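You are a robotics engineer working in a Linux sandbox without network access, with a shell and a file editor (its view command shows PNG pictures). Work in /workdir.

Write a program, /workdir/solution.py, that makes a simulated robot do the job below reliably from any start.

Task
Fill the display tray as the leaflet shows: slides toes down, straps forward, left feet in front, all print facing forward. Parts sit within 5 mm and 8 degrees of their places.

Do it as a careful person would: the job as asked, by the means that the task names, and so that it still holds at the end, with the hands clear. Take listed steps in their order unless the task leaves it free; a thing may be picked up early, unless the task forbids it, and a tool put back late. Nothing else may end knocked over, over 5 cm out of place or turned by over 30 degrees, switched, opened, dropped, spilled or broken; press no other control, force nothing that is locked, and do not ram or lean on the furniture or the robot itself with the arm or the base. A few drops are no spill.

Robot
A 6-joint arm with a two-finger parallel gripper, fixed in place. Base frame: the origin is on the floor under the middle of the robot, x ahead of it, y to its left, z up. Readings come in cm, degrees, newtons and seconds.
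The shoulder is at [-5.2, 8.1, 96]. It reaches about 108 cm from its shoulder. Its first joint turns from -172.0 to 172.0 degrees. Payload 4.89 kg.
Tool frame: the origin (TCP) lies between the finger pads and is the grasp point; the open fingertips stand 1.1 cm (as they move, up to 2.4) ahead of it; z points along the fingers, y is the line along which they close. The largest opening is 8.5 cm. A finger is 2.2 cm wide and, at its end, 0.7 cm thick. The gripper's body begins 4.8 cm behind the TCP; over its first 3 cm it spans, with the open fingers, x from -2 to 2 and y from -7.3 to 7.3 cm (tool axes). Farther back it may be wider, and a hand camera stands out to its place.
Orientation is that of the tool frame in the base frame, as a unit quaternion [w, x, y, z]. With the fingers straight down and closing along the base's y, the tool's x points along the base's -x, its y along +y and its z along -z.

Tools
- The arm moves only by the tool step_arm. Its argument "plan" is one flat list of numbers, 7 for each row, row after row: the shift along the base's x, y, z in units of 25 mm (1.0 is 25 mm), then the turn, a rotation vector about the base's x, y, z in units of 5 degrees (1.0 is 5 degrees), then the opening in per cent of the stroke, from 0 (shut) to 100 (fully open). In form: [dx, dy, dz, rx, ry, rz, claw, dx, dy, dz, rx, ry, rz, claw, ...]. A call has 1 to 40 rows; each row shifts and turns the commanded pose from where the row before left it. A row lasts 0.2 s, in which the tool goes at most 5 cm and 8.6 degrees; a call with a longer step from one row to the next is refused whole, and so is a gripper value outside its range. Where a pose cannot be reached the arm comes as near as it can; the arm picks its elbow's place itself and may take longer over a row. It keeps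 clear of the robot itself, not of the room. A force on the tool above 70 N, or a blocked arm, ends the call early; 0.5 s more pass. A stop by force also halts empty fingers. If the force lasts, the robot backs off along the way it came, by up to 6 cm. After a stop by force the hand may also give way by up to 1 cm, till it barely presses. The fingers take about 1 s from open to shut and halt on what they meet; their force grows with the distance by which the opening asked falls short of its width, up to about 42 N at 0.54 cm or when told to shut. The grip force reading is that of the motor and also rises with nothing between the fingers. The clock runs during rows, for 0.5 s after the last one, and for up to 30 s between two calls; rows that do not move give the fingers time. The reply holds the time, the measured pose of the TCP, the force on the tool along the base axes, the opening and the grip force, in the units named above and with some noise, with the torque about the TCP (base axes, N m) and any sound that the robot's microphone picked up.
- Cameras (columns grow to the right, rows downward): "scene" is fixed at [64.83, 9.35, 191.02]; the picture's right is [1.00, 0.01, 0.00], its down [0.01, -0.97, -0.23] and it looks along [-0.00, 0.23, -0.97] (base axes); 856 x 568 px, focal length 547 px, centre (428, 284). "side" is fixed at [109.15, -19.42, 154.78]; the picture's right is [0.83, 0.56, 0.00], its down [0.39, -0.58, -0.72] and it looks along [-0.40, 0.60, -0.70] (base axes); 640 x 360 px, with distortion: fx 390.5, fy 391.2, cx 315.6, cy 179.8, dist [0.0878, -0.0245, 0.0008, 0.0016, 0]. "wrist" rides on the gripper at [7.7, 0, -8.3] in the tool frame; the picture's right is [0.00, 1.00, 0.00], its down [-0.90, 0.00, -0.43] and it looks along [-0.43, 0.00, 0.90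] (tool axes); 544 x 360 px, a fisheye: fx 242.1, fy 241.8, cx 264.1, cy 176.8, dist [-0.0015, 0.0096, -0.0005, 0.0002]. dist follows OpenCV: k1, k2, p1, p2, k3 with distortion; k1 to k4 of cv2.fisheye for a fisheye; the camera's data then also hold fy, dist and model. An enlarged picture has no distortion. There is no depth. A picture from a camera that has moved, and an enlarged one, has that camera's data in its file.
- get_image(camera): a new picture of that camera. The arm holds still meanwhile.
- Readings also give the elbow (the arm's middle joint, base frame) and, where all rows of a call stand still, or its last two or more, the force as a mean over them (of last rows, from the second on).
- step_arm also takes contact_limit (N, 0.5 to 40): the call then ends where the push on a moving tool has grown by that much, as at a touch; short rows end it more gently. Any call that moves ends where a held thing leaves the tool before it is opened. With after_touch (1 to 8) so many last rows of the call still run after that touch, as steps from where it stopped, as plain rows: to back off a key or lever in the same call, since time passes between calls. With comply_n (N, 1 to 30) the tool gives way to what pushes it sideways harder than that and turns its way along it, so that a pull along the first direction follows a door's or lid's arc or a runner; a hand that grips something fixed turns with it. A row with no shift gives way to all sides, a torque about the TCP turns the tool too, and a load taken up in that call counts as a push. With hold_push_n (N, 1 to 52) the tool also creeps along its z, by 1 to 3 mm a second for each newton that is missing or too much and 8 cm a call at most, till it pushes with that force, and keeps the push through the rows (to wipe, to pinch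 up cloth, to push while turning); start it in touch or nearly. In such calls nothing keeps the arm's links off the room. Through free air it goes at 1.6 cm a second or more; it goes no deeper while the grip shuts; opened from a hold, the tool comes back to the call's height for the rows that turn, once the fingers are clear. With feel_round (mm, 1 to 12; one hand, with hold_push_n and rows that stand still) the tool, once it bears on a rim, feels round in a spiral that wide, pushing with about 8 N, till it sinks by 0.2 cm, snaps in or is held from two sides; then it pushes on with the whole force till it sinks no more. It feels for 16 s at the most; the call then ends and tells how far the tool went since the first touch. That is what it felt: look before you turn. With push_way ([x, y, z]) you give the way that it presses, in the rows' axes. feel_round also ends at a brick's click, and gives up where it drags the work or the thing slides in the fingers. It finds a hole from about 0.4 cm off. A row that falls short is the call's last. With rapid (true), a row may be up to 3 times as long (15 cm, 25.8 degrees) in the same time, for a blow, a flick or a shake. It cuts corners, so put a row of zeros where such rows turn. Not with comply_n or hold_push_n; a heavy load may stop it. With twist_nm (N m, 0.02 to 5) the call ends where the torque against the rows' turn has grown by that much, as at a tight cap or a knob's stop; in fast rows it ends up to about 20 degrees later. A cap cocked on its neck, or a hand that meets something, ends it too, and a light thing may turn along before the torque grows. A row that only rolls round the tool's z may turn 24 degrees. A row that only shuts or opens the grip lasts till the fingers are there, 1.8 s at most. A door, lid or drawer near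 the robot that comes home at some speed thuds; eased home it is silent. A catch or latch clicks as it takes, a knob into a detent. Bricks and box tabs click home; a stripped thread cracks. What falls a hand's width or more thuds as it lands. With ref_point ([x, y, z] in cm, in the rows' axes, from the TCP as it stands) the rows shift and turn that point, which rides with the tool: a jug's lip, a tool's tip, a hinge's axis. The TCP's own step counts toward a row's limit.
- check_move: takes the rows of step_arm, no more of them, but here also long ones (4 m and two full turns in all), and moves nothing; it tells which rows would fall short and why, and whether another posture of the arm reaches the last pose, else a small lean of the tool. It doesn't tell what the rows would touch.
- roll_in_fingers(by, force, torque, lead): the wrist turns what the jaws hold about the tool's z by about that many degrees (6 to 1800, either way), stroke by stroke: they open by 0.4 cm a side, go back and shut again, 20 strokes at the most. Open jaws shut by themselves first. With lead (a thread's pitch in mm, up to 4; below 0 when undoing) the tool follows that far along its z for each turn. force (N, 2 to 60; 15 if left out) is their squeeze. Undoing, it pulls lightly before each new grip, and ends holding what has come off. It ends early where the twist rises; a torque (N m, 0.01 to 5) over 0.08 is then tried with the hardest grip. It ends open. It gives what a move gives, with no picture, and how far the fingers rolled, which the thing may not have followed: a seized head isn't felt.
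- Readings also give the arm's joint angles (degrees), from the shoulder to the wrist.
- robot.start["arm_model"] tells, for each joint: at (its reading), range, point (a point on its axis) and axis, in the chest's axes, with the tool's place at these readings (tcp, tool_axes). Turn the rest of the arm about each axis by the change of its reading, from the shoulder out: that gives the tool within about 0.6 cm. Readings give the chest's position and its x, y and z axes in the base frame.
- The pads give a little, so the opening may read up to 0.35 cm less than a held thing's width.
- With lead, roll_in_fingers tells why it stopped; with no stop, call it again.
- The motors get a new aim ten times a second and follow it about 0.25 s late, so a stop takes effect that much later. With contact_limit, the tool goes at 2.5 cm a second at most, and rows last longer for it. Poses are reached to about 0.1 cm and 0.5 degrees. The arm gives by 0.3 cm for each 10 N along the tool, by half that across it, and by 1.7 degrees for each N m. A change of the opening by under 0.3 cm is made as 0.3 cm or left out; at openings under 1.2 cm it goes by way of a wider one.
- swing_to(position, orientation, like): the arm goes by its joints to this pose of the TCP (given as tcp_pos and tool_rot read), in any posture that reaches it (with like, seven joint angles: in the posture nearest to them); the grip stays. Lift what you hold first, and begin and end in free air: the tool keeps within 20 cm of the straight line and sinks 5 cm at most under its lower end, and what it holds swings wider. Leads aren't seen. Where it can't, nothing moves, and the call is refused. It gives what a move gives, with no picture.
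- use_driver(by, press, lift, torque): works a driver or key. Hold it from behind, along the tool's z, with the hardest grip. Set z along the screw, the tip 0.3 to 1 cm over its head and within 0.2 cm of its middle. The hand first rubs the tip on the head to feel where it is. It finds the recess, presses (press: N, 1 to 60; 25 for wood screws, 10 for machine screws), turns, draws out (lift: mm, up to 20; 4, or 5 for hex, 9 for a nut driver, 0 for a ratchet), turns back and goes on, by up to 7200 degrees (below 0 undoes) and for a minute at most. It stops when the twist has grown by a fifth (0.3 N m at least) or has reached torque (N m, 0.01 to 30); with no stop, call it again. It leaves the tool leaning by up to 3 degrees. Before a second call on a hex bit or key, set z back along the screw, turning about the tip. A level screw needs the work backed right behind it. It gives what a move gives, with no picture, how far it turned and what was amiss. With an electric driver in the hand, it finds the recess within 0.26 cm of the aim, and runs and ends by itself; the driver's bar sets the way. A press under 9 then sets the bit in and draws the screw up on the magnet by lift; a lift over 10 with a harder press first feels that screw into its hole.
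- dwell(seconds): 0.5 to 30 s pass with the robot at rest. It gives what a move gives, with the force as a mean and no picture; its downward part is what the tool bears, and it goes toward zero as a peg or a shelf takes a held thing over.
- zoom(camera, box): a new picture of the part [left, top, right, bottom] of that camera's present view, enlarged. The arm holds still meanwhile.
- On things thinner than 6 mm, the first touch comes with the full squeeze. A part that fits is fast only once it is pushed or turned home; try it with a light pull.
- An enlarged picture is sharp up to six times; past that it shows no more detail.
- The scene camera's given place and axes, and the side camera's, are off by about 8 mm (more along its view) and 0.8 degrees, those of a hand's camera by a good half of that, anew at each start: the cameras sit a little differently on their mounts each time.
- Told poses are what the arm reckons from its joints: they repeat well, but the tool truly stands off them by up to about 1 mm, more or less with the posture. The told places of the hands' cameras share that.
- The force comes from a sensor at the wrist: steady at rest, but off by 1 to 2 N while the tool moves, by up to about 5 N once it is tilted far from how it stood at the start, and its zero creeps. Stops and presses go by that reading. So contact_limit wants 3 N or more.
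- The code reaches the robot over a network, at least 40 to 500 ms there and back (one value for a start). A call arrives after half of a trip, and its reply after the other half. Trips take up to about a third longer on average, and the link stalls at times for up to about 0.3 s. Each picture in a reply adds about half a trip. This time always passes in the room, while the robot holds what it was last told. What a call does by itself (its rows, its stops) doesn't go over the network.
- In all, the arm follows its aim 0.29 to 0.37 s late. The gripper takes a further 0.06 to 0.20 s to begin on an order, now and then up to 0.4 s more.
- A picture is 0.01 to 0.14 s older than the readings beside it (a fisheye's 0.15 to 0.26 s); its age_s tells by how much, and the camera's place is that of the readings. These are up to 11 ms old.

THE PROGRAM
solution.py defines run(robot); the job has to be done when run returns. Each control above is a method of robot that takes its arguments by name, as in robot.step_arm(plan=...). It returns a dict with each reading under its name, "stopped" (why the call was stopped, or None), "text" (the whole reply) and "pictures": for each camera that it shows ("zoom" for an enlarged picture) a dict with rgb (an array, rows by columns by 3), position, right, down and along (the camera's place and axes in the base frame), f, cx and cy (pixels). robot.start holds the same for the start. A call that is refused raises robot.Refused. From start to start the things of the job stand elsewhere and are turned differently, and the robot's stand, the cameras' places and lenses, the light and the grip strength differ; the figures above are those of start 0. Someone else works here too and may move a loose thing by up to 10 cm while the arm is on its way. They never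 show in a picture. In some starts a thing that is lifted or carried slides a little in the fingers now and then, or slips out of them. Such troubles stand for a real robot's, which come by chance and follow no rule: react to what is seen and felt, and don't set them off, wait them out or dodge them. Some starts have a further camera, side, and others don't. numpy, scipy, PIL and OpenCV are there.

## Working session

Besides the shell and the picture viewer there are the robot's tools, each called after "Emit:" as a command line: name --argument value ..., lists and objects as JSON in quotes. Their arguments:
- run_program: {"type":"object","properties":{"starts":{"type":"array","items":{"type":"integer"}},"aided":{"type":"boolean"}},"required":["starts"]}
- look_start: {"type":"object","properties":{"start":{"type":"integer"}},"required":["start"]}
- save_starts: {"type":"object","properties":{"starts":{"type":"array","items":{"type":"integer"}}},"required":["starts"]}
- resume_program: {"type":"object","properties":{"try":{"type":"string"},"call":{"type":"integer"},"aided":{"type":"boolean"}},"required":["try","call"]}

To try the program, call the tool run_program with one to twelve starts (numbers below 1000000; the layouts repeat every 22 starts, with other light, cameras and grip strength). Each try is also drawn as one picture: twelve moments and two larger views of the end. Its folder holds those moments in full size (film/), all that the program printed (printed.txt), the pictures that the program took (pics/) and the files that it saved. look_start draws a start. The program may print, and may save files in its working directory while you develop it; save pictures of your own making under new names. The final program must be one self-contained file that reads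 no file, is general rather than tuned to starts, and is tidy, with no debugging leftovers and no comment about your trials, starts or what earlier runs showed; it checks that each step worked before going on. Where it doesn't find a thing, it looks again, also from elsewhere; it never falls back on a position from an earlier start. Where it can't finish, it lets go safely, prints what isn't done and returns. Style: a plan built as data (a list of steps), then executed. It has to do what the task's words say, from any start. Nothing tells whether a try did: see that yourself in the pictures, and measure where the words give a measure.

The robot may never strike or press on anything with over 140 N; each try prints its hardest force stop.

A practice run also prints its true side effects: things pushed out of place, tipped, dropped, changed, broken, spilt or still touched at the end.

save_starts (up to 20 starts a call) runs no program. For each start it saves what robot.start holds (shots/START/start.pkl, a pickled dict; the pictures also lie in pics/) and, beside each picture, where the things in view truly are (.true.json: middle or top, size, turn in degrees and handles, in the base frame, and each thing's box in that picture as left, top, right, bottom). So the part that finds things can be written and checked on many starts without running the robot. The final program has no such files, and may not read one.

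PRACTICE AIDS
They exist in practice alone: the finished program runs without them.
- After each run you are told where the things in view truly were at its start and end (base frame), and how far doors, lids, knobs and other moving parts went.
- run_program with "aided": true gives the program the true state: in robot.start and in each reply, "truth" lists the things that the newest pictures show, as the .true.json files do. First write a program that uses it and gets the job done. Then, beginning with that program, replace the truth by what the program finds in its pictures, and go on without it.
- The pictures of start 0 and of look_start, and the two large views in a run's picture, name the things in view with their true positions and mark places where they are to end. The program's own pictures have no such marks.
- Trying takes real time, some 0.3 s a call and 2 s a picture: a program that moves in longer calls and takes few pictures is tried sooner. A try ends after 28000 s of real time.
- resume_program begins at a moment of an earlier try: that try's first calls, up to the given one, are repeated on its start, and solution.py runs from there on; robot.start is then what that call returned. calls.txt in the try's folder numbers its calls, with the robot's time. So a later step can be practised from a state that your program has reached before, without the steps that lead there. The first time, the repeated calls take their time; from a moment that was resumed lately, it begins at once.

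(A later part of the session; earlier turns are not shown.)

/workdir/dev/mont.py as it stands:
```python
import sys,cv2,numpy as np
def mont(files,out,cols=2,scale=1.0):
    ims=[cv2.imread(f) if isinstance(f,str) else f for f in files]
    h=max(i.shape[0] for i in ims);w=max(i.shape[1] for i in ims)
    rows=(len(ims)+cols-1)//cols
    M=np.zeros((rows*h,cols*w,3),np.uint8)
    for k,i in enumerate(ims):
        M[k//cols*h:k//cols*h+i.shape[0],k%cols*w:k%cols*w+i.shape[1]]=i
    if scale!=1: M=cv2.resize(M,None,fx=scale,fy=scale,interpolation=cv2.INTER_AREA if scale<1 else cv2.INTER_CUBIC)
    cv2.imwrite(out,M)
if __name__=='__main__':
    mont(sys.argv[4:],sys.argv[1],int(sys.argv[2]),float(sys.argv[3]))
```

View /workdir/v/a.png

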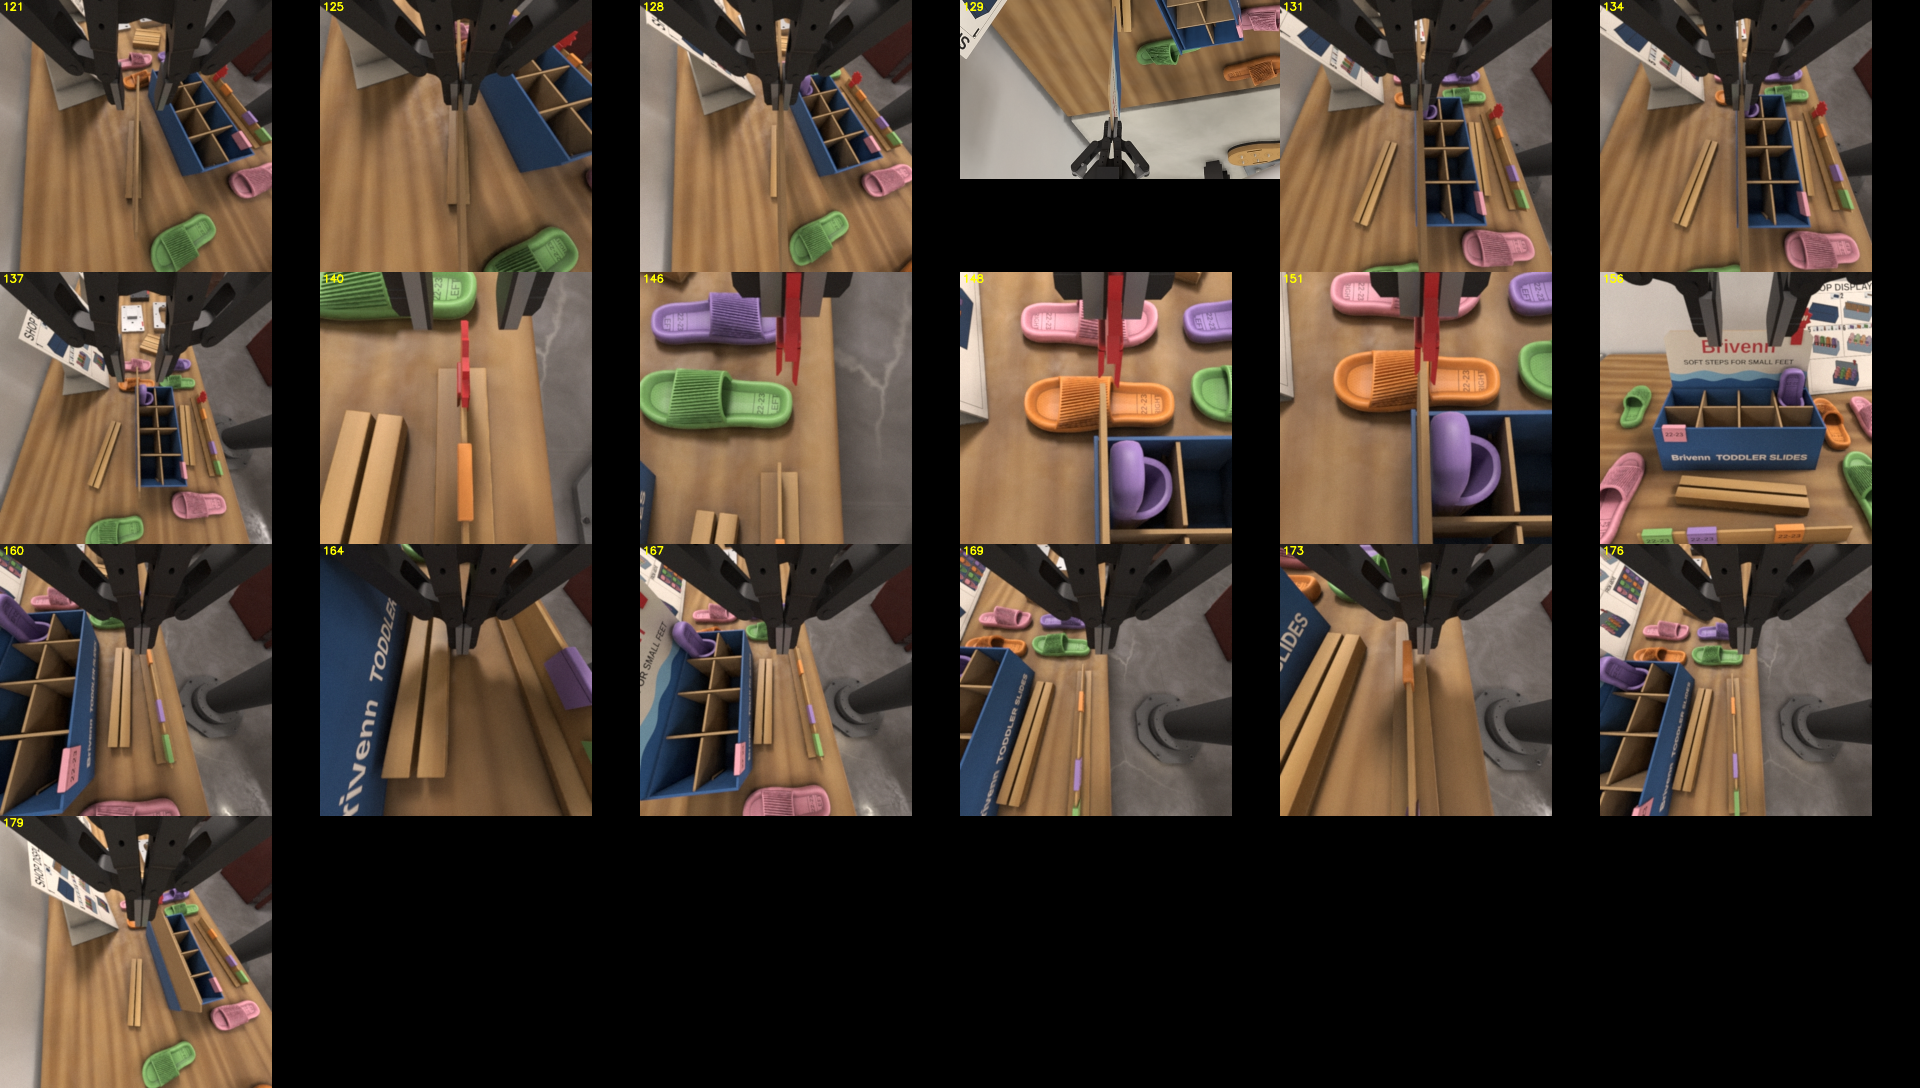

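```bash
cd /workdir; ls; ls dev runs shots v; cat dev/base.py dev/arm2.py
```

```text
dev
pics
runs
shots
solution.py
start0
v
dev:
arm2.py
base.py
e1.py
fit0.py
he5.npy
mont.py
t1.py
t2.py
t3.py
t4.py
zm.py

runs:
002_start0
003_start5
004_start5
005_start5
006_start5
007_start5
008_start5

shots:
0
1
10
11
12
13
14
15
16
17
18
19
2
3
4
5
6
7
8
9

v:
a.png
b.png
import numpy as np, cv2, pickle, json, time
from scipy.spatial.transform import Rotation as Rot
def Rz(d): return Rot.from_euler('z',d,degrees=True).as_matrix()
def Rx(d): return Rot.from_euler('x',d,degrees=True).as_matrix()
def Ry(d): return Rot.from_euler('y',d,degrees=True).as_matrix()
def q2R(q): return Rot.from_quat([q[1],q[2],q[3],q[0]]).as_matrix()
def R2q(R):
    q=Rot.from_matrix(R).as_quat(); return [float(q[3]),float(q[0]),float(q[1]),float(q[2])]
DOWN=np.diag([-1.,1,-1])
CAM=np.array([7.7,0,-8.3])
def unit(v): v=np.array(v,float); return v/np.linalg.norm(v)
class Arm:
    def __init__(s,robot):
        s.r=robot; s.last=robot.start; s.p=np.array(s.last['tcp_pos']); s.R=q2R(s.last['tool_rot']); s.claw=100.
    def note(s,r,tag=''):
        s.last=r
        mp=np.array(r['tcp_pos']); mR=q2R(r['tool_rot'])
        print(tag,'t',r['clock'],'err',np.round(mp-s.p,2),np.round(Rot.from_matrix(mR@s.R.T).as_rotvec(degrees=True),2),'F',r['wrist_force'],'M',r['moment'],'w',r['width'],r['gripper_force'],'J',r['joint angles'],r['stopped'],list(r['pictures']))
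        if r['stopped']: print(r['text']); s.p,s.R=mp,mR
        return r
    def go(s,p=None,R=None,claw=None,v=4.,w=7.,hold=0,tag='go',**kw):
        p=s.p if p is None else np.array(p,float); R=s.R if R is None else R
        if claw is not None: s.claw=claw
        d=p-np.array(s.last['tcp_pos']); rv=Rot.from_matrix(R@q2R(s.last['tool_rot']).T).as_rotvec(degrees=True)
        n=int(max(1,np.ceil(np.linalg.norm(d)/v),np.ceil(np.linalg.norm(rv)/w)))
        rows=[list(d/n/2.5)+list(rv/n/5)+[s.claw]]*n+[[0]*6+[s.claw]]*hold
        s.p,s.R=p,R
        for i in range(0,len(rows),40):
            r=s.r.step_arm(plan=[float(x) for row in rows[i:i+40] for x in row],**kw)
        return s.note(r,tag)
    def lookat(s,target,dist,yaw,pitch):
        # pitch: angle of camera axis from straight down, toward heading yaw
        R=Rz(yaw)@Ry(-(pitch-25.5))@DOWN
        along=R@unit([-0.4305,0,0.9026])
        c=np.array(target)-along*dist
        return s.go(c-R@CAM,R,hold=2)
    def zoom(s,pt=None,k=2,cam='wrist'):
        W,H=544,360
        cx,cy=(264,177) if pt is None else pt
        return s.r.zoom(camera=cam,box=[int(cx-W/k/2),int(cy-H/k/2),int(cx+W/k/2),int(cy+H/k/2)])
def thing(truth,name): return [t for t in truth if name in t['name']]
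def proj(cam,P):
    P=np.atleast_2d(np.array(P,float))-np.array(cam['position'])
    x=P@np.array(cam['right']);y=P@np.array(cam['down']);z=P@np.array(cam['along'])
    f=cam['f'];fy=cam.get('fy',f)
    if cam.get('model')=='fisheye':
        r=np.hypot(x,y);th=np.arctan2(r,z);k=cam['dist']
        td=th*(1+k[0]*th**2+k[1]*th**4+k[2]*th**6+k[3]*th**8)
        return np.c_[f*td*x/r+cam['cx'],fy*td*y/r+cam['cy']]
    return np.c_[f*x/z+cam['cx'],fy*y/z+cam['cy']]
def wcam(a):
    c=dict(a.r.start['pictures']['wrist']); R0=q2R(a.r.start['tool_rot']);p0=np.array(a.r.start['tcp_pos'])
    R=q2R(a.last['tool_rot']);p=np.array(a.last['tcp_pos'])
    c['position']=p+R@R0.T@(c['position']-p0)
    for k in('right','down','along'): c[k]=R@R0.T@c[k]
    return c
def zoomat(a,P,k=6):
    u,v=proj(wcam(a),P)[0]; h=min(272/k,179); u=np.clip(u,h,544-h); v=np.clip(v,h,360-h)
    r=a.r.zoom(camera='wrist',box=[float(u-h),float(v-h),float(u+h),float(v+h)]); r['arm']=a.last; SHOTS.append(r); pickle.dump(SHOTS,open('shots.pkl','wb')); return r
def look(a,target,dist,yaw,pitch,off=15):
    R=Rz(yaw)@Ry(-(pitch+off-25.5))@DOWN
    d=Rz(yaw)@Ry(-pitch)@np.array([0,0,-1.])
    return a.go(np.array(target)-d*dist-R@CAM,R,hold=2)
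SHOTS=[]
ZZ=np.array([0,0,1.])
def ik(p,R):
    z=R[:,2]; W=np.array(p)-24.21*z-[6,0,96]
    q1=np.arctan2(W[1],W[0])-np.arcsin(min(1,13.4/np.hypot(*W[:2])))
    e=np.array([np.cos(q1),np.sin(q1),0]);n=np.cross(ZZ,e)
    q5=np.arccos(z@n); z4=np.cross(z,n)/np.sin(q5); P=W-10*z4
    rho,h=P@e,P[2]; D=np.hypot(rho,h)
    q3=np.arccos(np.clip((D*D-42.5**2-39.2**2)/(2*42.5*39.2),-1,1))
    q2=np.arctan2(rho,h)-np.arctan2(39.2*np.sin(q3),42.5+39.2*np.cos(q3))
    th=np.arctan2(-z4[2],z4@e)
    q6=np.arctan2(np.cross(-z4,R[:,0])@z,-z4@R[:,0])
    return np.degrees([q1,q2,q3,q2+q3-th,q5,q6]),81.7-D
def fkR(q):
    return Rz(q[0])@Ry(q[1]+q[2]-q[3])@Rx(90-q[4])@DOWN@Rz(q[5])
def tip(w): return 1.1+np.sqrt(5.75**2-(3.7-(8.54-w)/2)**2)-4.4
def pct(w): return float(np.clip(w/8.51*100,0,100))
class Arm2(Arm):
    def note(s,r,tag=''):
        s.last=r; mp=np.array(r['tcp_pos']); mR=q2R(r['tool_rot'])
        ex=[l for l in r['text'].split('\n') if l.split(':')[0] not in('clock','tcp_pos','tool_rot','wrist_force','moment','width','gripper_force','joint angles','elbow','chest position','chest axes','mean force',"joints allow a turn about the tool's z of")]
        print(tag,'t',r['clock'],'z',mp[2],'e',np.round(mp-s.p,2),'F',r.get('mean force',r['wrist_force']),'M',r['moment'],'w',r['width'],r['gripper_force'],(r['stopped'] or '')[:40],[l for l in ex if l!=r['stopped']])
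        if r['stopped'] or np.linalg.norm(mp-s.p)>.6: s.p,s.R=mp,mR
        return r
    def go(s,p=None,R=None,w=None,v=4.,hold=0,tag='go',**kw):
        p=s.p if p is None else np.array(p,float); R=s.R if R is None else R
        if w is not None: s.claw=pct(w)
        qa,_=ik(s.p,s.R); qb,m=ik(p,R)
        if m<0 or abs(qb[5])>175: print('UNREACH',qb,m)
        ts=np.linspace(0,1,21); ang=sum(Rot.from_matrix(fkR(qa+(qb-qa)*b)@fkR(qa+(qb-qa)*a).T).magnitude() for a,b in zip(ts,ts[1:]))
        n=int(max(1,np.ceil(np.linalg.norm(p-s.p)/v),np.ceil(np.degrees(ang)/7)))
        rows=[];cp,cR=s.p,s.R; small=Rot.from_matrix(R@s.R.T).magnitude()<.2 and abs(qa[5]-qb[5])<90
        for i in range(1,n+1):
            t=i/n; P=s.p+(p-s.p)*t; Q=Rot.from_rotvec(Rot.from_matrix(R@s.R.T).as_rotvec()*t).as_matrix()@s.R if small else fkR(qa+(qb-qa)*t)
            rows.append(list((P-cp)/2.5)+list(Rot.from_matrix(Q@cR.T).as_rotvec(degrees=True)/5)+[s.claw]);cp,cR=P,Q
        rows+=[[0]*6+[s.claw]]*hold
        s.p,s.R=p,R
        for i in range(0,len(rows),40):
            r=s.r.step_arm(plan=[float(x) for row in rows[i:i+40] for x in row],**kw)
        return s.note(r,tag)
    def by(s,d,**kw): return s.go(s.p+d,**kw)
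    def grip(s,w): return s.go(w=w,hold=2,tag='grip')
def szoom(a,P,k=5,cam='scene'):
    c=a.r.start['pictures'][cam];H,W=c['rgb'].shape[:2];u,v=proj(c,P)[0];w,h=W/k/2,H/k/2;u=np.clip(u,w,W-w);v=np.clip(v,h,H-h)
    return a.r.zoom(camera=cam,box=[float(x) for x in(u-w,v-h,u+w,v+h)])
def inhand(a,k=1.6,z=4): return zoomat(a,a.p+a.R@[3,0,z],k)
def wcam(a):
    R=q2R(a.last['tool_rot']);p=np.array(a.last['tcp_pos'])
    return dict(position=p+R@CAM,right=R[:,1],down=R@[-.9026,0,-.4305],along=R@[-.4305,0,.9026],f=242.,cx=264.1,cy=176.8,model='fisheye',dist=[-0.0015,0.0096,-0.0005,0.0002])
def szoom(a,P,k=5,cam='scene'):
    c=pickle.load(open('/workdir/shots/5/start.pkl','rb'))['pictures'][cam];H,W=c['rgb'].shape[:2];u,v=proj(c,P)[0];w,h=W/k/2,H/k/2;u=np.clip(u,w,W-w);v=np.clip(v,h,H-h)
    return a.r.zoom(camera=cam,box=[float(x) for x in(u-w,v-h,u+w,v+h)])
```

```bash
cd /workdir; cat dev/e1.py; cat dev/fit0.py; cat dev/t1.py; cat dev/t4.py; cat dev/zm.py
```

```text
def run(robot):
    a=Arm2(robot); print(list(robot.start), list(robot.start['pictures']))
    o=np.array([47.9,54.6,74]); ty=-46.3; V=Rz(ty)
    P=np.array([55.6,69.45,91.05-2.5+tip(.3)]); R=Rz(-62.5)@DOWN
    a.go(a.p+[0,0,10],w=3); a.go(P+[0,0,10],R); inhand(a); a.go(P); a.grip(0); inhand(a)
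    a.by([0,0,4],v=1,hold=2); a.by([0,0,9],hold=2); inhand(a); szoom(a,a.p-[0,0,8],3,'side')
    P=o+V@[0,5.6,11.3+16.5-2.5+tip(.3)+1]
    a.go(P,V@DOWN,hold=2); inhand(a)
    r=a.by([0,0,-12],v=.5,contact_limit=6,tag='down'); inhand(a); top=a.p[2]-tip(.3)+2.5; print('top',top)
    a.grip(3); a.by([0,0,10]); inhand(a)
    R=Rz(-44)@DOWN; P=np.array([39.4,37.8,74+8.6-3+tip(.3)])+Rz(-44)@[5.55,0,0]
    a.go(P+[0,0,25],R,w=2.5);a.go(P+[0,0,5]); inhand(a,3);a.go(P); a.grip(0); a.by([0,0,4],v=1,hold=2);a.by([0,0,22],hold=2); inhand(a,4,3)
    P=o+V@[10.2,5.6,0]; P[2]=top+4.4-3+tip(.3)
    a.go(P+[0,0,4],V@DOWN,hold=2); inhand(a,4,3)
    r=a.by([0,0,-5],v=.3,contact_limit=6,tag='down'); inhand(a,4,3); a.grip(2.5); a.by([0,0,8])
    a.go([30,30,115],Rz(45)@DOWN); look(a,o+[0,0,12],40,44,55,5); zoomat(a,o+[0,0,12],2.3)
    a.go([30,30,115],Rz(45)@DOWN,w=0)
    for name,P,yaw in [('long',np.array([39.9,46.5,77.2]),-51),('rail',np.array([41.3,35.9,78.8]),-44)]:
        R=Rz(yaw)@DOWN; d=Rz(yaw)@[0,1,0]
        a.go(P-3.3*d+[0,0,15],R); inhand(a); a.go(P-3.3*d,v=1,contact_limit=6); a.by(3.3*d,v=.4,contact_limit=8,tag=name,hold=2); inhand(a); a.by(-d*.5); a.by([0,0,20]); inhand(a)
    P=np.array([55.6,69.45,77.2]);R=Rz(-62.5)@DOWN; d=Rz(-62.5)@[0,-1,0]
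    a.go(a.p+[0,0,12]);a.go(P-4.5*d+[0,0,33],R); inhand(a)
import sys; sys.path.insert(0,'/workdir/dev')
from base import *
from scipy.ndimage import map_coordinates, gaussian_filter
def camfix(pic,he,shift=0):
    """he: 3 cm in camera axes, 3 deg"""
    A=np.array([pic['right'],pic['down'],pic['along']]).T
    u,_,vt=np.linalg.svd(A);A=u@vt
    B=A@Rot.from_rotvec(he[3:6],degrees=True).as_matrix()
    c=dict(pic); c['position']=np.array(pic['position'])+A@he[:3]+shift; c['right'],c['down'],c['along']=B.T
    return c
def seg(a,b,out,n=None,step=0.5):
    a,b=np.array(a,float),np.array(b,float); n=n or max(2,int(np.linalg.norm(b-a)/step))
    t=(np.arange(n)+.5)[:,None]/n
    return np.c_[a+(b-a)*t,np.tile(unit(b-a),(n,1)),np.tile(out,(n,1))]
def place(M,R,p): return np.c_[M[:,:3]@R.T+p,M[:,3:6]@R.T,M[:,6:9]@R.T]
def hits(ch,cam,M,reach,absg=False):
    p=proj(cam,M[:,:3]); t=proj(cam,M[:,:3]+.05*M[:,3:6])-p; t/=np.linalg.norm(t,axis=1)[:,None]
    n=np.c_[-t[:,1],t[:,0]]; n*=np.sign(((proj(cam,M[:,:3]+.05*M[:,6:9])-p)*n).sum(1))[:,None]
    s=np.arange(-reach-1,reach+1.01,.5); w=np.array([-2,-1,0,1,2.])
    X=p[:,None,None]+s[None,:,None,None]*n[:,None,None]+w[None,None,:,None]*t[:,None,None]-.5
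    pr=map_coordinates(ch,[X[...,1],X[...,0]],order=1,cval=np.nan).mean(2)
    g=pr[:,:-2]-pr[:,2:]; s=s[1:-1]
    if absg: g=abs(g)
    g=np.nan_to_num(g,nan=-1e3)
    k=np.argmax(g[:,1:-1]*np.exp(-(s[1:-1]/reach)**2*.5),1)+1; i=np.arange(len(k))
    a,b,c=g[i,k-1],g[i,k],g[i,k+1]
    ok=(b>=a)&(b>=c)&(a>-500)&(c>-500)
    d=s[k]+.25*(a-c)/np.minimum(a-2*b+c,-1e-6)*ok
    return p+n*d[:,None],n,b*ok
def gn(res,x,sig,x0,sc,it=3):
    for _ in range(it):
        r=res(x); J=np.array([(res(x+1e-4*e)-r)/1e-4 for e in np.eye(len(x))]).T
        w=1/(1+(r/sc)**2)**2/sc**2
        H=J.T@(J*w[:,None])+np.diag(1/sig**2)
        x=x-np.linalg.solve(H,J.T@(w*r)+(x-x0)/sig**2)
    return x,res(x),np.linalg.inv(H)
def draw(pic,cam,P,col=(255,255,0),sc=1,im=None):
    if im is None: im=cv2.resize(np.ascontiguousarray(pic['rgb'][...,::-1]),None,fx=sc,fy=sc,interpolation=cv2.INTER_CUBIC)
    for u,v in proj(cam,P[:,:3]):
        if abs(u)<3000 and abs(v)<3000: cv2.circle(im,(int((u*sc-.5)*16),int((v*sc-.5)*16)),8,col[::-1],-1,cv2.LINE_AA,4)
    return im
import glob
np.set_printoptions(suppress=True,linewidth=200)
def load(run,n):
    f=glob.glob(f'/workdir/runs/{run:03d}_*/pics/{n:03d}_*.json')[0]
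    c={k:(np.array(v) if isinstance(v,list) else v) for k,v in json.load(open(f)).items()}; c['rgb']=cv2.imread(f[:-4]+'png')[...,::-1]; return c
def ortho(cam,o,ex,ey,xr,yr,res,grid=1,gain=1.):
    xs=np.arange(xr[0],xr[1],res)+res/2;ys=np.arange(yr[1],yr[0],-res)-res/2
    X,Y=np.meshgrid(xs,ys);P=np.array(o)+X.reshape(-1,1)*ex+Y.reshape(-1,1)*ey
    uv=(proj(cam,P)-.5).reshape(*X.shape,2).astype(np.float32)
    im=cv2.remap(np.ascontiguousarray(cam['rgb'][...,::-1]),uv[...,0],uv[...,1],cv2.INTER_CUBIC)
    im=cv2.convertScaleAbs(im,alpha=gain)
    if grid:
        for x in np.arange(np.ceil(xr[0]/grid)*grid,xr[1],grid):
            i=int((x-xr[0])/res); cv2.putText(im,f'{x:g}',(i-6,im.shape[0]-4),0,.38,(0,255,255),1)
            for y in np.arange(np.ceil(yr[0]/grid)*grid,yr[1],grid):
                j=int((yr[1]-y)/res); cv2.drawMarker(im,(i,j),(0,255,255),cv2.MARKER_CROSS,3)
        for y in np.arange(np.ceil(yr[0]/grid)*grid,yr[1],grid):
            j=int((yr[1]-y)/res); cv2.putText(im,f'{y:g}',(2,j+4),0,.38,(0,255,255),1)
    return im
def stack(ims,out='/workdir/v/a.png',W=1700):
    rows=[];cur=[]
    for i in ims:
        if cur and sum(c.shape[1]+4 for c in cur)+i.shape[1]>W: rows.append(cur);cur=[]
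        cur.append(i)
    rows.append(cur); M=np.zeros((sum(max(c.shape[0] for c in r)+4 for r in rows),max(sum(c.shape[1]+4 for c in r) for r in rows),3),np.uint8);y=0
    for r in rows:
        x=0
        for c in r: M[y:y+c.shape[0],x:x+c.shape[1]]=c;x+=c.shape[1]+4
        y+=max(c.shape[0] for c in r)+4
    cv2.imwrite(out,M)
def ray(c,uv): return unit(c['right']*(uv[0]-c['cx'])/c['f']+c['down']*(uv[1]-c['cy'])/c['f']+c['along'])
def tri(obs):
    A=np.zeros((3,3));b=np.zeros(3)
    for c,uv in obs:
        d=ray(c,uv);M=np.eye(3)-np.outer(d,d);A+=M;b+=M@c['position']
    return np.linalg.solve(A,b)
from fit0 import *
from mont import mont
S=pickle.load(open('/workdir/runs/006_start5/shots.pkl','rb'))
pics=[s['pictures']['zoom'] for s in S[:7]+S[7:8]+S[10:13]]
arms=[s['arm'] for s in S[:7]+S[7:8]+S[10:13]]
chs=[gaussian_filter(p['rgb'][...,2]-.6*p['rgb'][...,0].astype(float),.6) for p in pics]
def tray(g):
    L,F,B,H,H2,t,I,Lb=g
    X,Y=np.array([1,0,0.]),np.array([0,1,0.]);Z=np.array([0,0,1.])
    E=[seg([-L+.5,F,H],[L-.5,F,H],-Y,40),seg([-L+.5,F+t,H],[L-.5,F+t,H],Y,40),
       seg([-L+.5,I,H],[L-.5,I,H],-Y,40),seg([-L+.5,I+t,H],[L-.5,I+t,H],Y,40),
       seg([-L+.5,B,H2],[L-.5,B,H2],Y,40),seg([-L+.5,B-t,H2],[L-.5,B-t,H2],-Y,40)]
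    for s in(-1,1): E+=[seg([s*L,F+.5,H],[s*L,I-.5,H],s*X,20),seg([s*(L-t),F+.5,H],[s*(L-t),I-.5,H],-s*X,20)]
    return np.vstack(E)
g0=np.array([13.75,-6.1,6.1,10.3,11.3,.25,5.1,13.5])
for mode in (0,1):
  sh=[0 if mode==0 else np.array(a['tcp_pos'])+q2R(a['tool_rot'])@[7.7,0,-8.26]-p['position'] for a,p in zip(arms,pics)]
  x0=np.r_[np.zeros(6),47.7,54.5,-47,g0,74]; sig=np.r_[[.5]*6,1,1,1,[.5,.001,.5,.5,.001,.5,.5,.5],1]; x=x0.copy()
  def world(x): return place(tray(x[9:17]),Rz(x[8]),[x[6],x[7],x[17]])
  for reach,sc in [(12,6),(10,4),(6,2),(4,1.5),(3,1),(2,.7),(2,.5),(2,.5)]:
    H=[hits(c,camfix(p,x,s),world(x),reach) for c,p,s in zip(chs,pics,sh)]
    def res(x):
        W=world(x); return np.concatenate([((proj(camfix(p,x,s),W[:,:3])-h[0])*h[1]).sum(1)[h[2]>3] for p,h,s in zip(pics,H,sh)])
    x,r,C=gn(res,x,sig,x0,sc)
  print(mode,np.round(x,3),np.median(abs(r)),len(r)); print(np.round(sh,2) if mode else '')
  if mode==0:
    np.save('he5.npy',x[:6]); mont([draw(p,camfix(p,x),world(x),sc=1.5) for p in pics[:6]],'/workdir/v/a.png',3,.7)
from fit0 import *
from mont import mont
S=pickle.load(open('/workdir/runs/006_start5/shots.pkl','rb'))
for s in S[5:8]+S[17:20]:
    a=s['arm'];q,m=ik(a['tcp_pos'],q2R(a['tool_rot']));print(np.round(q,1),a['joint angles'],np.abs(fkR(q)-q2R(a['tool_rot'])).max().round(4))
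ims=[]
for s in range(20):
  d=pickle.load(open(f'/workdir/shots/{s}/start.pkl','rb'))
  T=json.load(open(f'/workdir/shots/{s}/pics/000_scene.true.json'))['things']
  c=d['pictures']['scene']; im=c['rgb'].astype(float); tr=thing(T,'tray')[0]
  l=np.log(im+4); a=l[...,0]-l[...,1]; b=l[...,2]-l[...,1]
  white=(abs(a-.07)<.12)&(abs(b+.12)<.14); blue=(b-a>.35)
  pw=np.array([[x,0,z] for x in np.arange(-12.5,13,1) for z in (10,12.3,16,16.5)]);pb=np.array([[x,0,z] for x in np.arange(-12.5,13,1) for z in (6,8.3)])
  po=np.array([[x,0,z] for x in (-14,14) for z in np.arange(9,16,.5)]+[[x,0,18] for x in np.arange(-12,12)])
  best=(-1e9,)
  sm=lambda m,P:map_coordinates(m,proj(c,P).T[::-1]-.5,order=1)
  W,B=white.astype(float),blue.astype(float)
  for yaw in np.arange(-75,-15,2):
    R=Rz(yaw);g=np.array([[u,v,-5.6] for u in np.arange(-8,8,.7) for v in np.arange(7,22,.5)])@Rz(-45).T+tr['centre']
    f=lambda m,P:sm(m,(g[:,None]+P@R.T).reshape(-1,3)).reshape(len(g),-1).mean(1)
    sc=f(W,pw)+f(B,pb)-.5*f(W,po);k=sc.argmax()
    if sc[k]>best[0]:best=(sc[k],g[k],yaw)
  _,o,yaw=best
  def need(o,yaw,z):
    out=[]
    for lat in (0,30,60):
      for t in range(0,40):
        ok=max(ik(o+Rz(yaw)@[x,0,z],Rz(yaw)@Ry(-lat*sg)@Rx(t)@DOWN)[1] for x in (-11,-5,0,5,11) for sg in(1,-1) if lat or x==0)>.3
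        if ok:break
      out.append(t)
    return out
  oc=np.array(tr['centre'])+Rz(tr['yaw'])@[0,5.6,-5.6]
  print(s,round(best[0],2),np.round(Rz(45)@o,1),yaw+45,np.round(Rz(45)@(o-tr['centre']),1)[:2],'pick',need(o,yaw,16),'put',need(oc,tr['yaw'],25),'star',need(oc+Rz(tr['yaw'])@[10,0,0],tr['yaw'],26)[0])
import sys,glob; sys.path.insert(0,'/workdir/dev')
from mont import *
run=glob.glob(f'/workdir/runs/{int(sys.argv[1]):03d}_*')[0]
fs=sorted(glob.glob(run+'/pics/*_zoom.png'))
a,b=int(sys.argv[2]),int(sys.argv[3]); cols=int(sys.argv[4]) if len(sys.argv)>4 else 3; sc=float(sys.argv[5]) if len(sys.argv)>5 else 1
ims=[]
for f in fs[a:b]:
    im=np.ascontiguousarray(cv2.imread(f)[::-1,::-1]); cv2.putText(im,f.split('/')[-1][:3],(5,20),0,0.7,(0,255,255),2); ims.append(im)
mont(ims,'/workdir/v/a.png',cols,sc); print(len(fs))
```

View /workdir/start0/pics/000_scene.png

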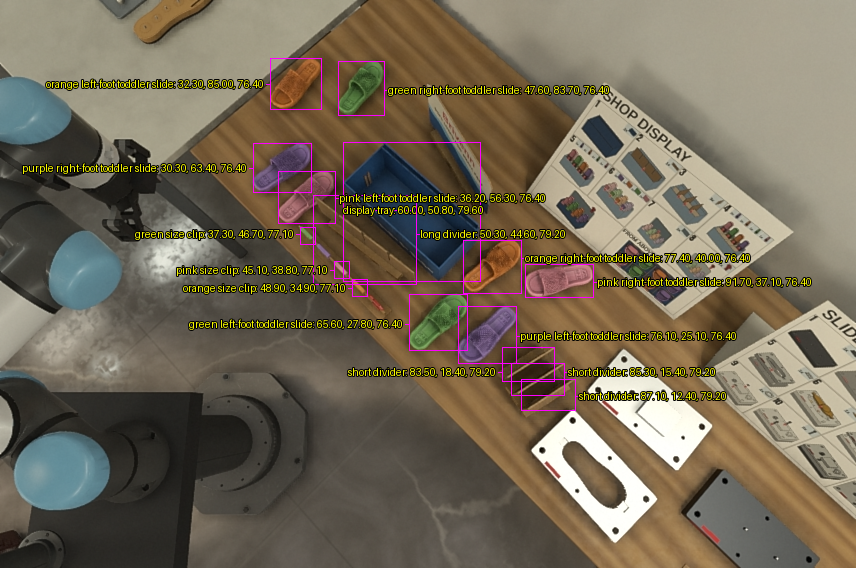

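```bash
cd /workdir; ls runs/003_start5/pics | head -40; ls runs/006_start5/pics | wc -l; cat dev/mont.py; python3 dev/zm.py 3 0 12 4 .75
```

```text
000_scene.json
000_scene.png
000_side.json
000_side.png
000_wrist.json
000_wrist.png
004_zoom.json
004_zoom.png
005_zoom.json
005_zoom.png
006_zoom.json
006_zoom.png
007_zoom.json
007_zoom.png
008_zoom.json
008_zoom.png
009_zoom.json
009_zoom.png
010_zoom.json
010_zoom.png
011_zoom.json
011_zoom.png
012_zoom.json
012_zoom.png
013_zoom.json
013_zoom.png
015_wrist.json
015_wrist.png
56
import sys,cv2,numpy as np
def mont(files,out,cols=2,scale=1.0):
    ims=[cv2.imread(f) if isinstance(f,str) else f for f in files]
    h=max(i.shape[0] for i in ims);w=max(i.shape[1] for i in ims)
    rows=(len(ims)+cols-1)//cols
    M=np.zeros((rows*h,cols*w,3),np.uint8)
    for k,i in enumerate(ims):
        M[k//cols*h:k//cols*h+i.shape[0],k%cols*w:k%cols*w+i.shape[1]]=i
    if scale!=1: M=cv2.resize(M,None,fx=scale,fy=scale,interpolation=cv2.INTER_AREA if scale<1 else cv2.INTER_CUBIC)
    cv2.imwrite(out,M)
if __name__=='__main__':
    mont(sys.argv[4:],sys.argv[1],int(sys.argv[2]),float(sys.argv[3]))
10
```

View /workdir/v/a.png

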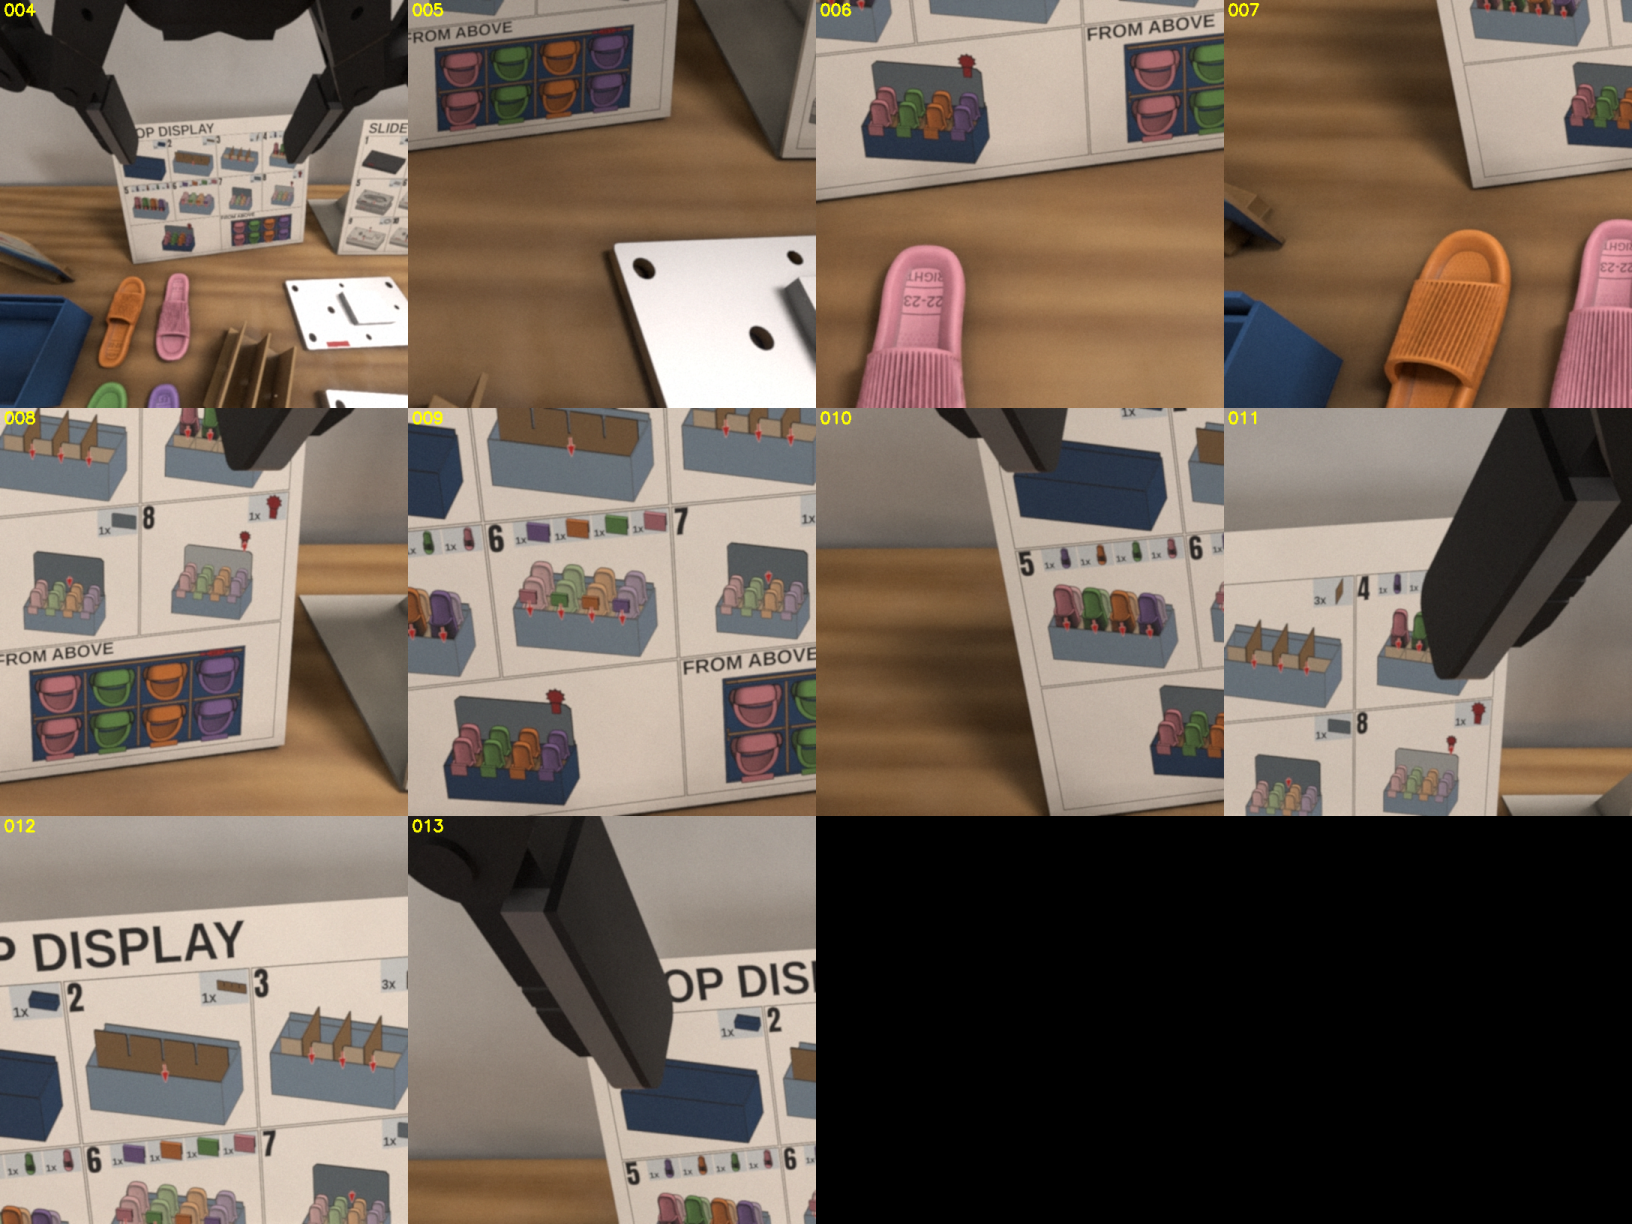

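```bash
cd /workdir; python3 -c "
import cv2,numpy as np
a=cv2.imread('runs/003_start5/pics/008_zoom.png')[::-1,::-1]
b=cv2.imread('runs/003_start5/pics/005_zoom.png')[::-1,::-1]
c=cv2.imread('runs/003_start5/pics/006_zoom.png')[::-1,::-1]
A=cv2.resize(a[300:490,20:350],None,fx=4,fy=4,interpolation=cv2.INTER_CUBIC)
C=cv2.resize(c[50:240,20:350],None,fx=4,fy=4,interpolation=cv2.INTER_CUBIC)
cv2.imwrite('v/a.png',cv2.convertScaleAbs(np.vstack([A,C]),alpha=1.5))
"; python3 dev/zm.py 6 0 25 5 .62; cp v/a.png v/b.png; python3 -c "
import cv2,numpy as np
a=cv2.imread('runs/003_start5/pics/008_zoom.png')[::-1,::-1]
c=cv2.imread('runs/003_start5/pics/006_zoom.png')[::-1,::-1]
A=cv2.resize(a[300:490,20:350],None,fx=4,fy=4,interpolation=cv2.INTER_CUBIC)
C=cv2.resize(c[50:240,20:350],None,fx=4,fy=4,interpolation=cv2.INTER_CUBIC)
cv2.imwrite('v/a.png',cv2.convertScaleAbs(np.vstack([A,C]),alpha=1.5))
"
```

```text
25
```

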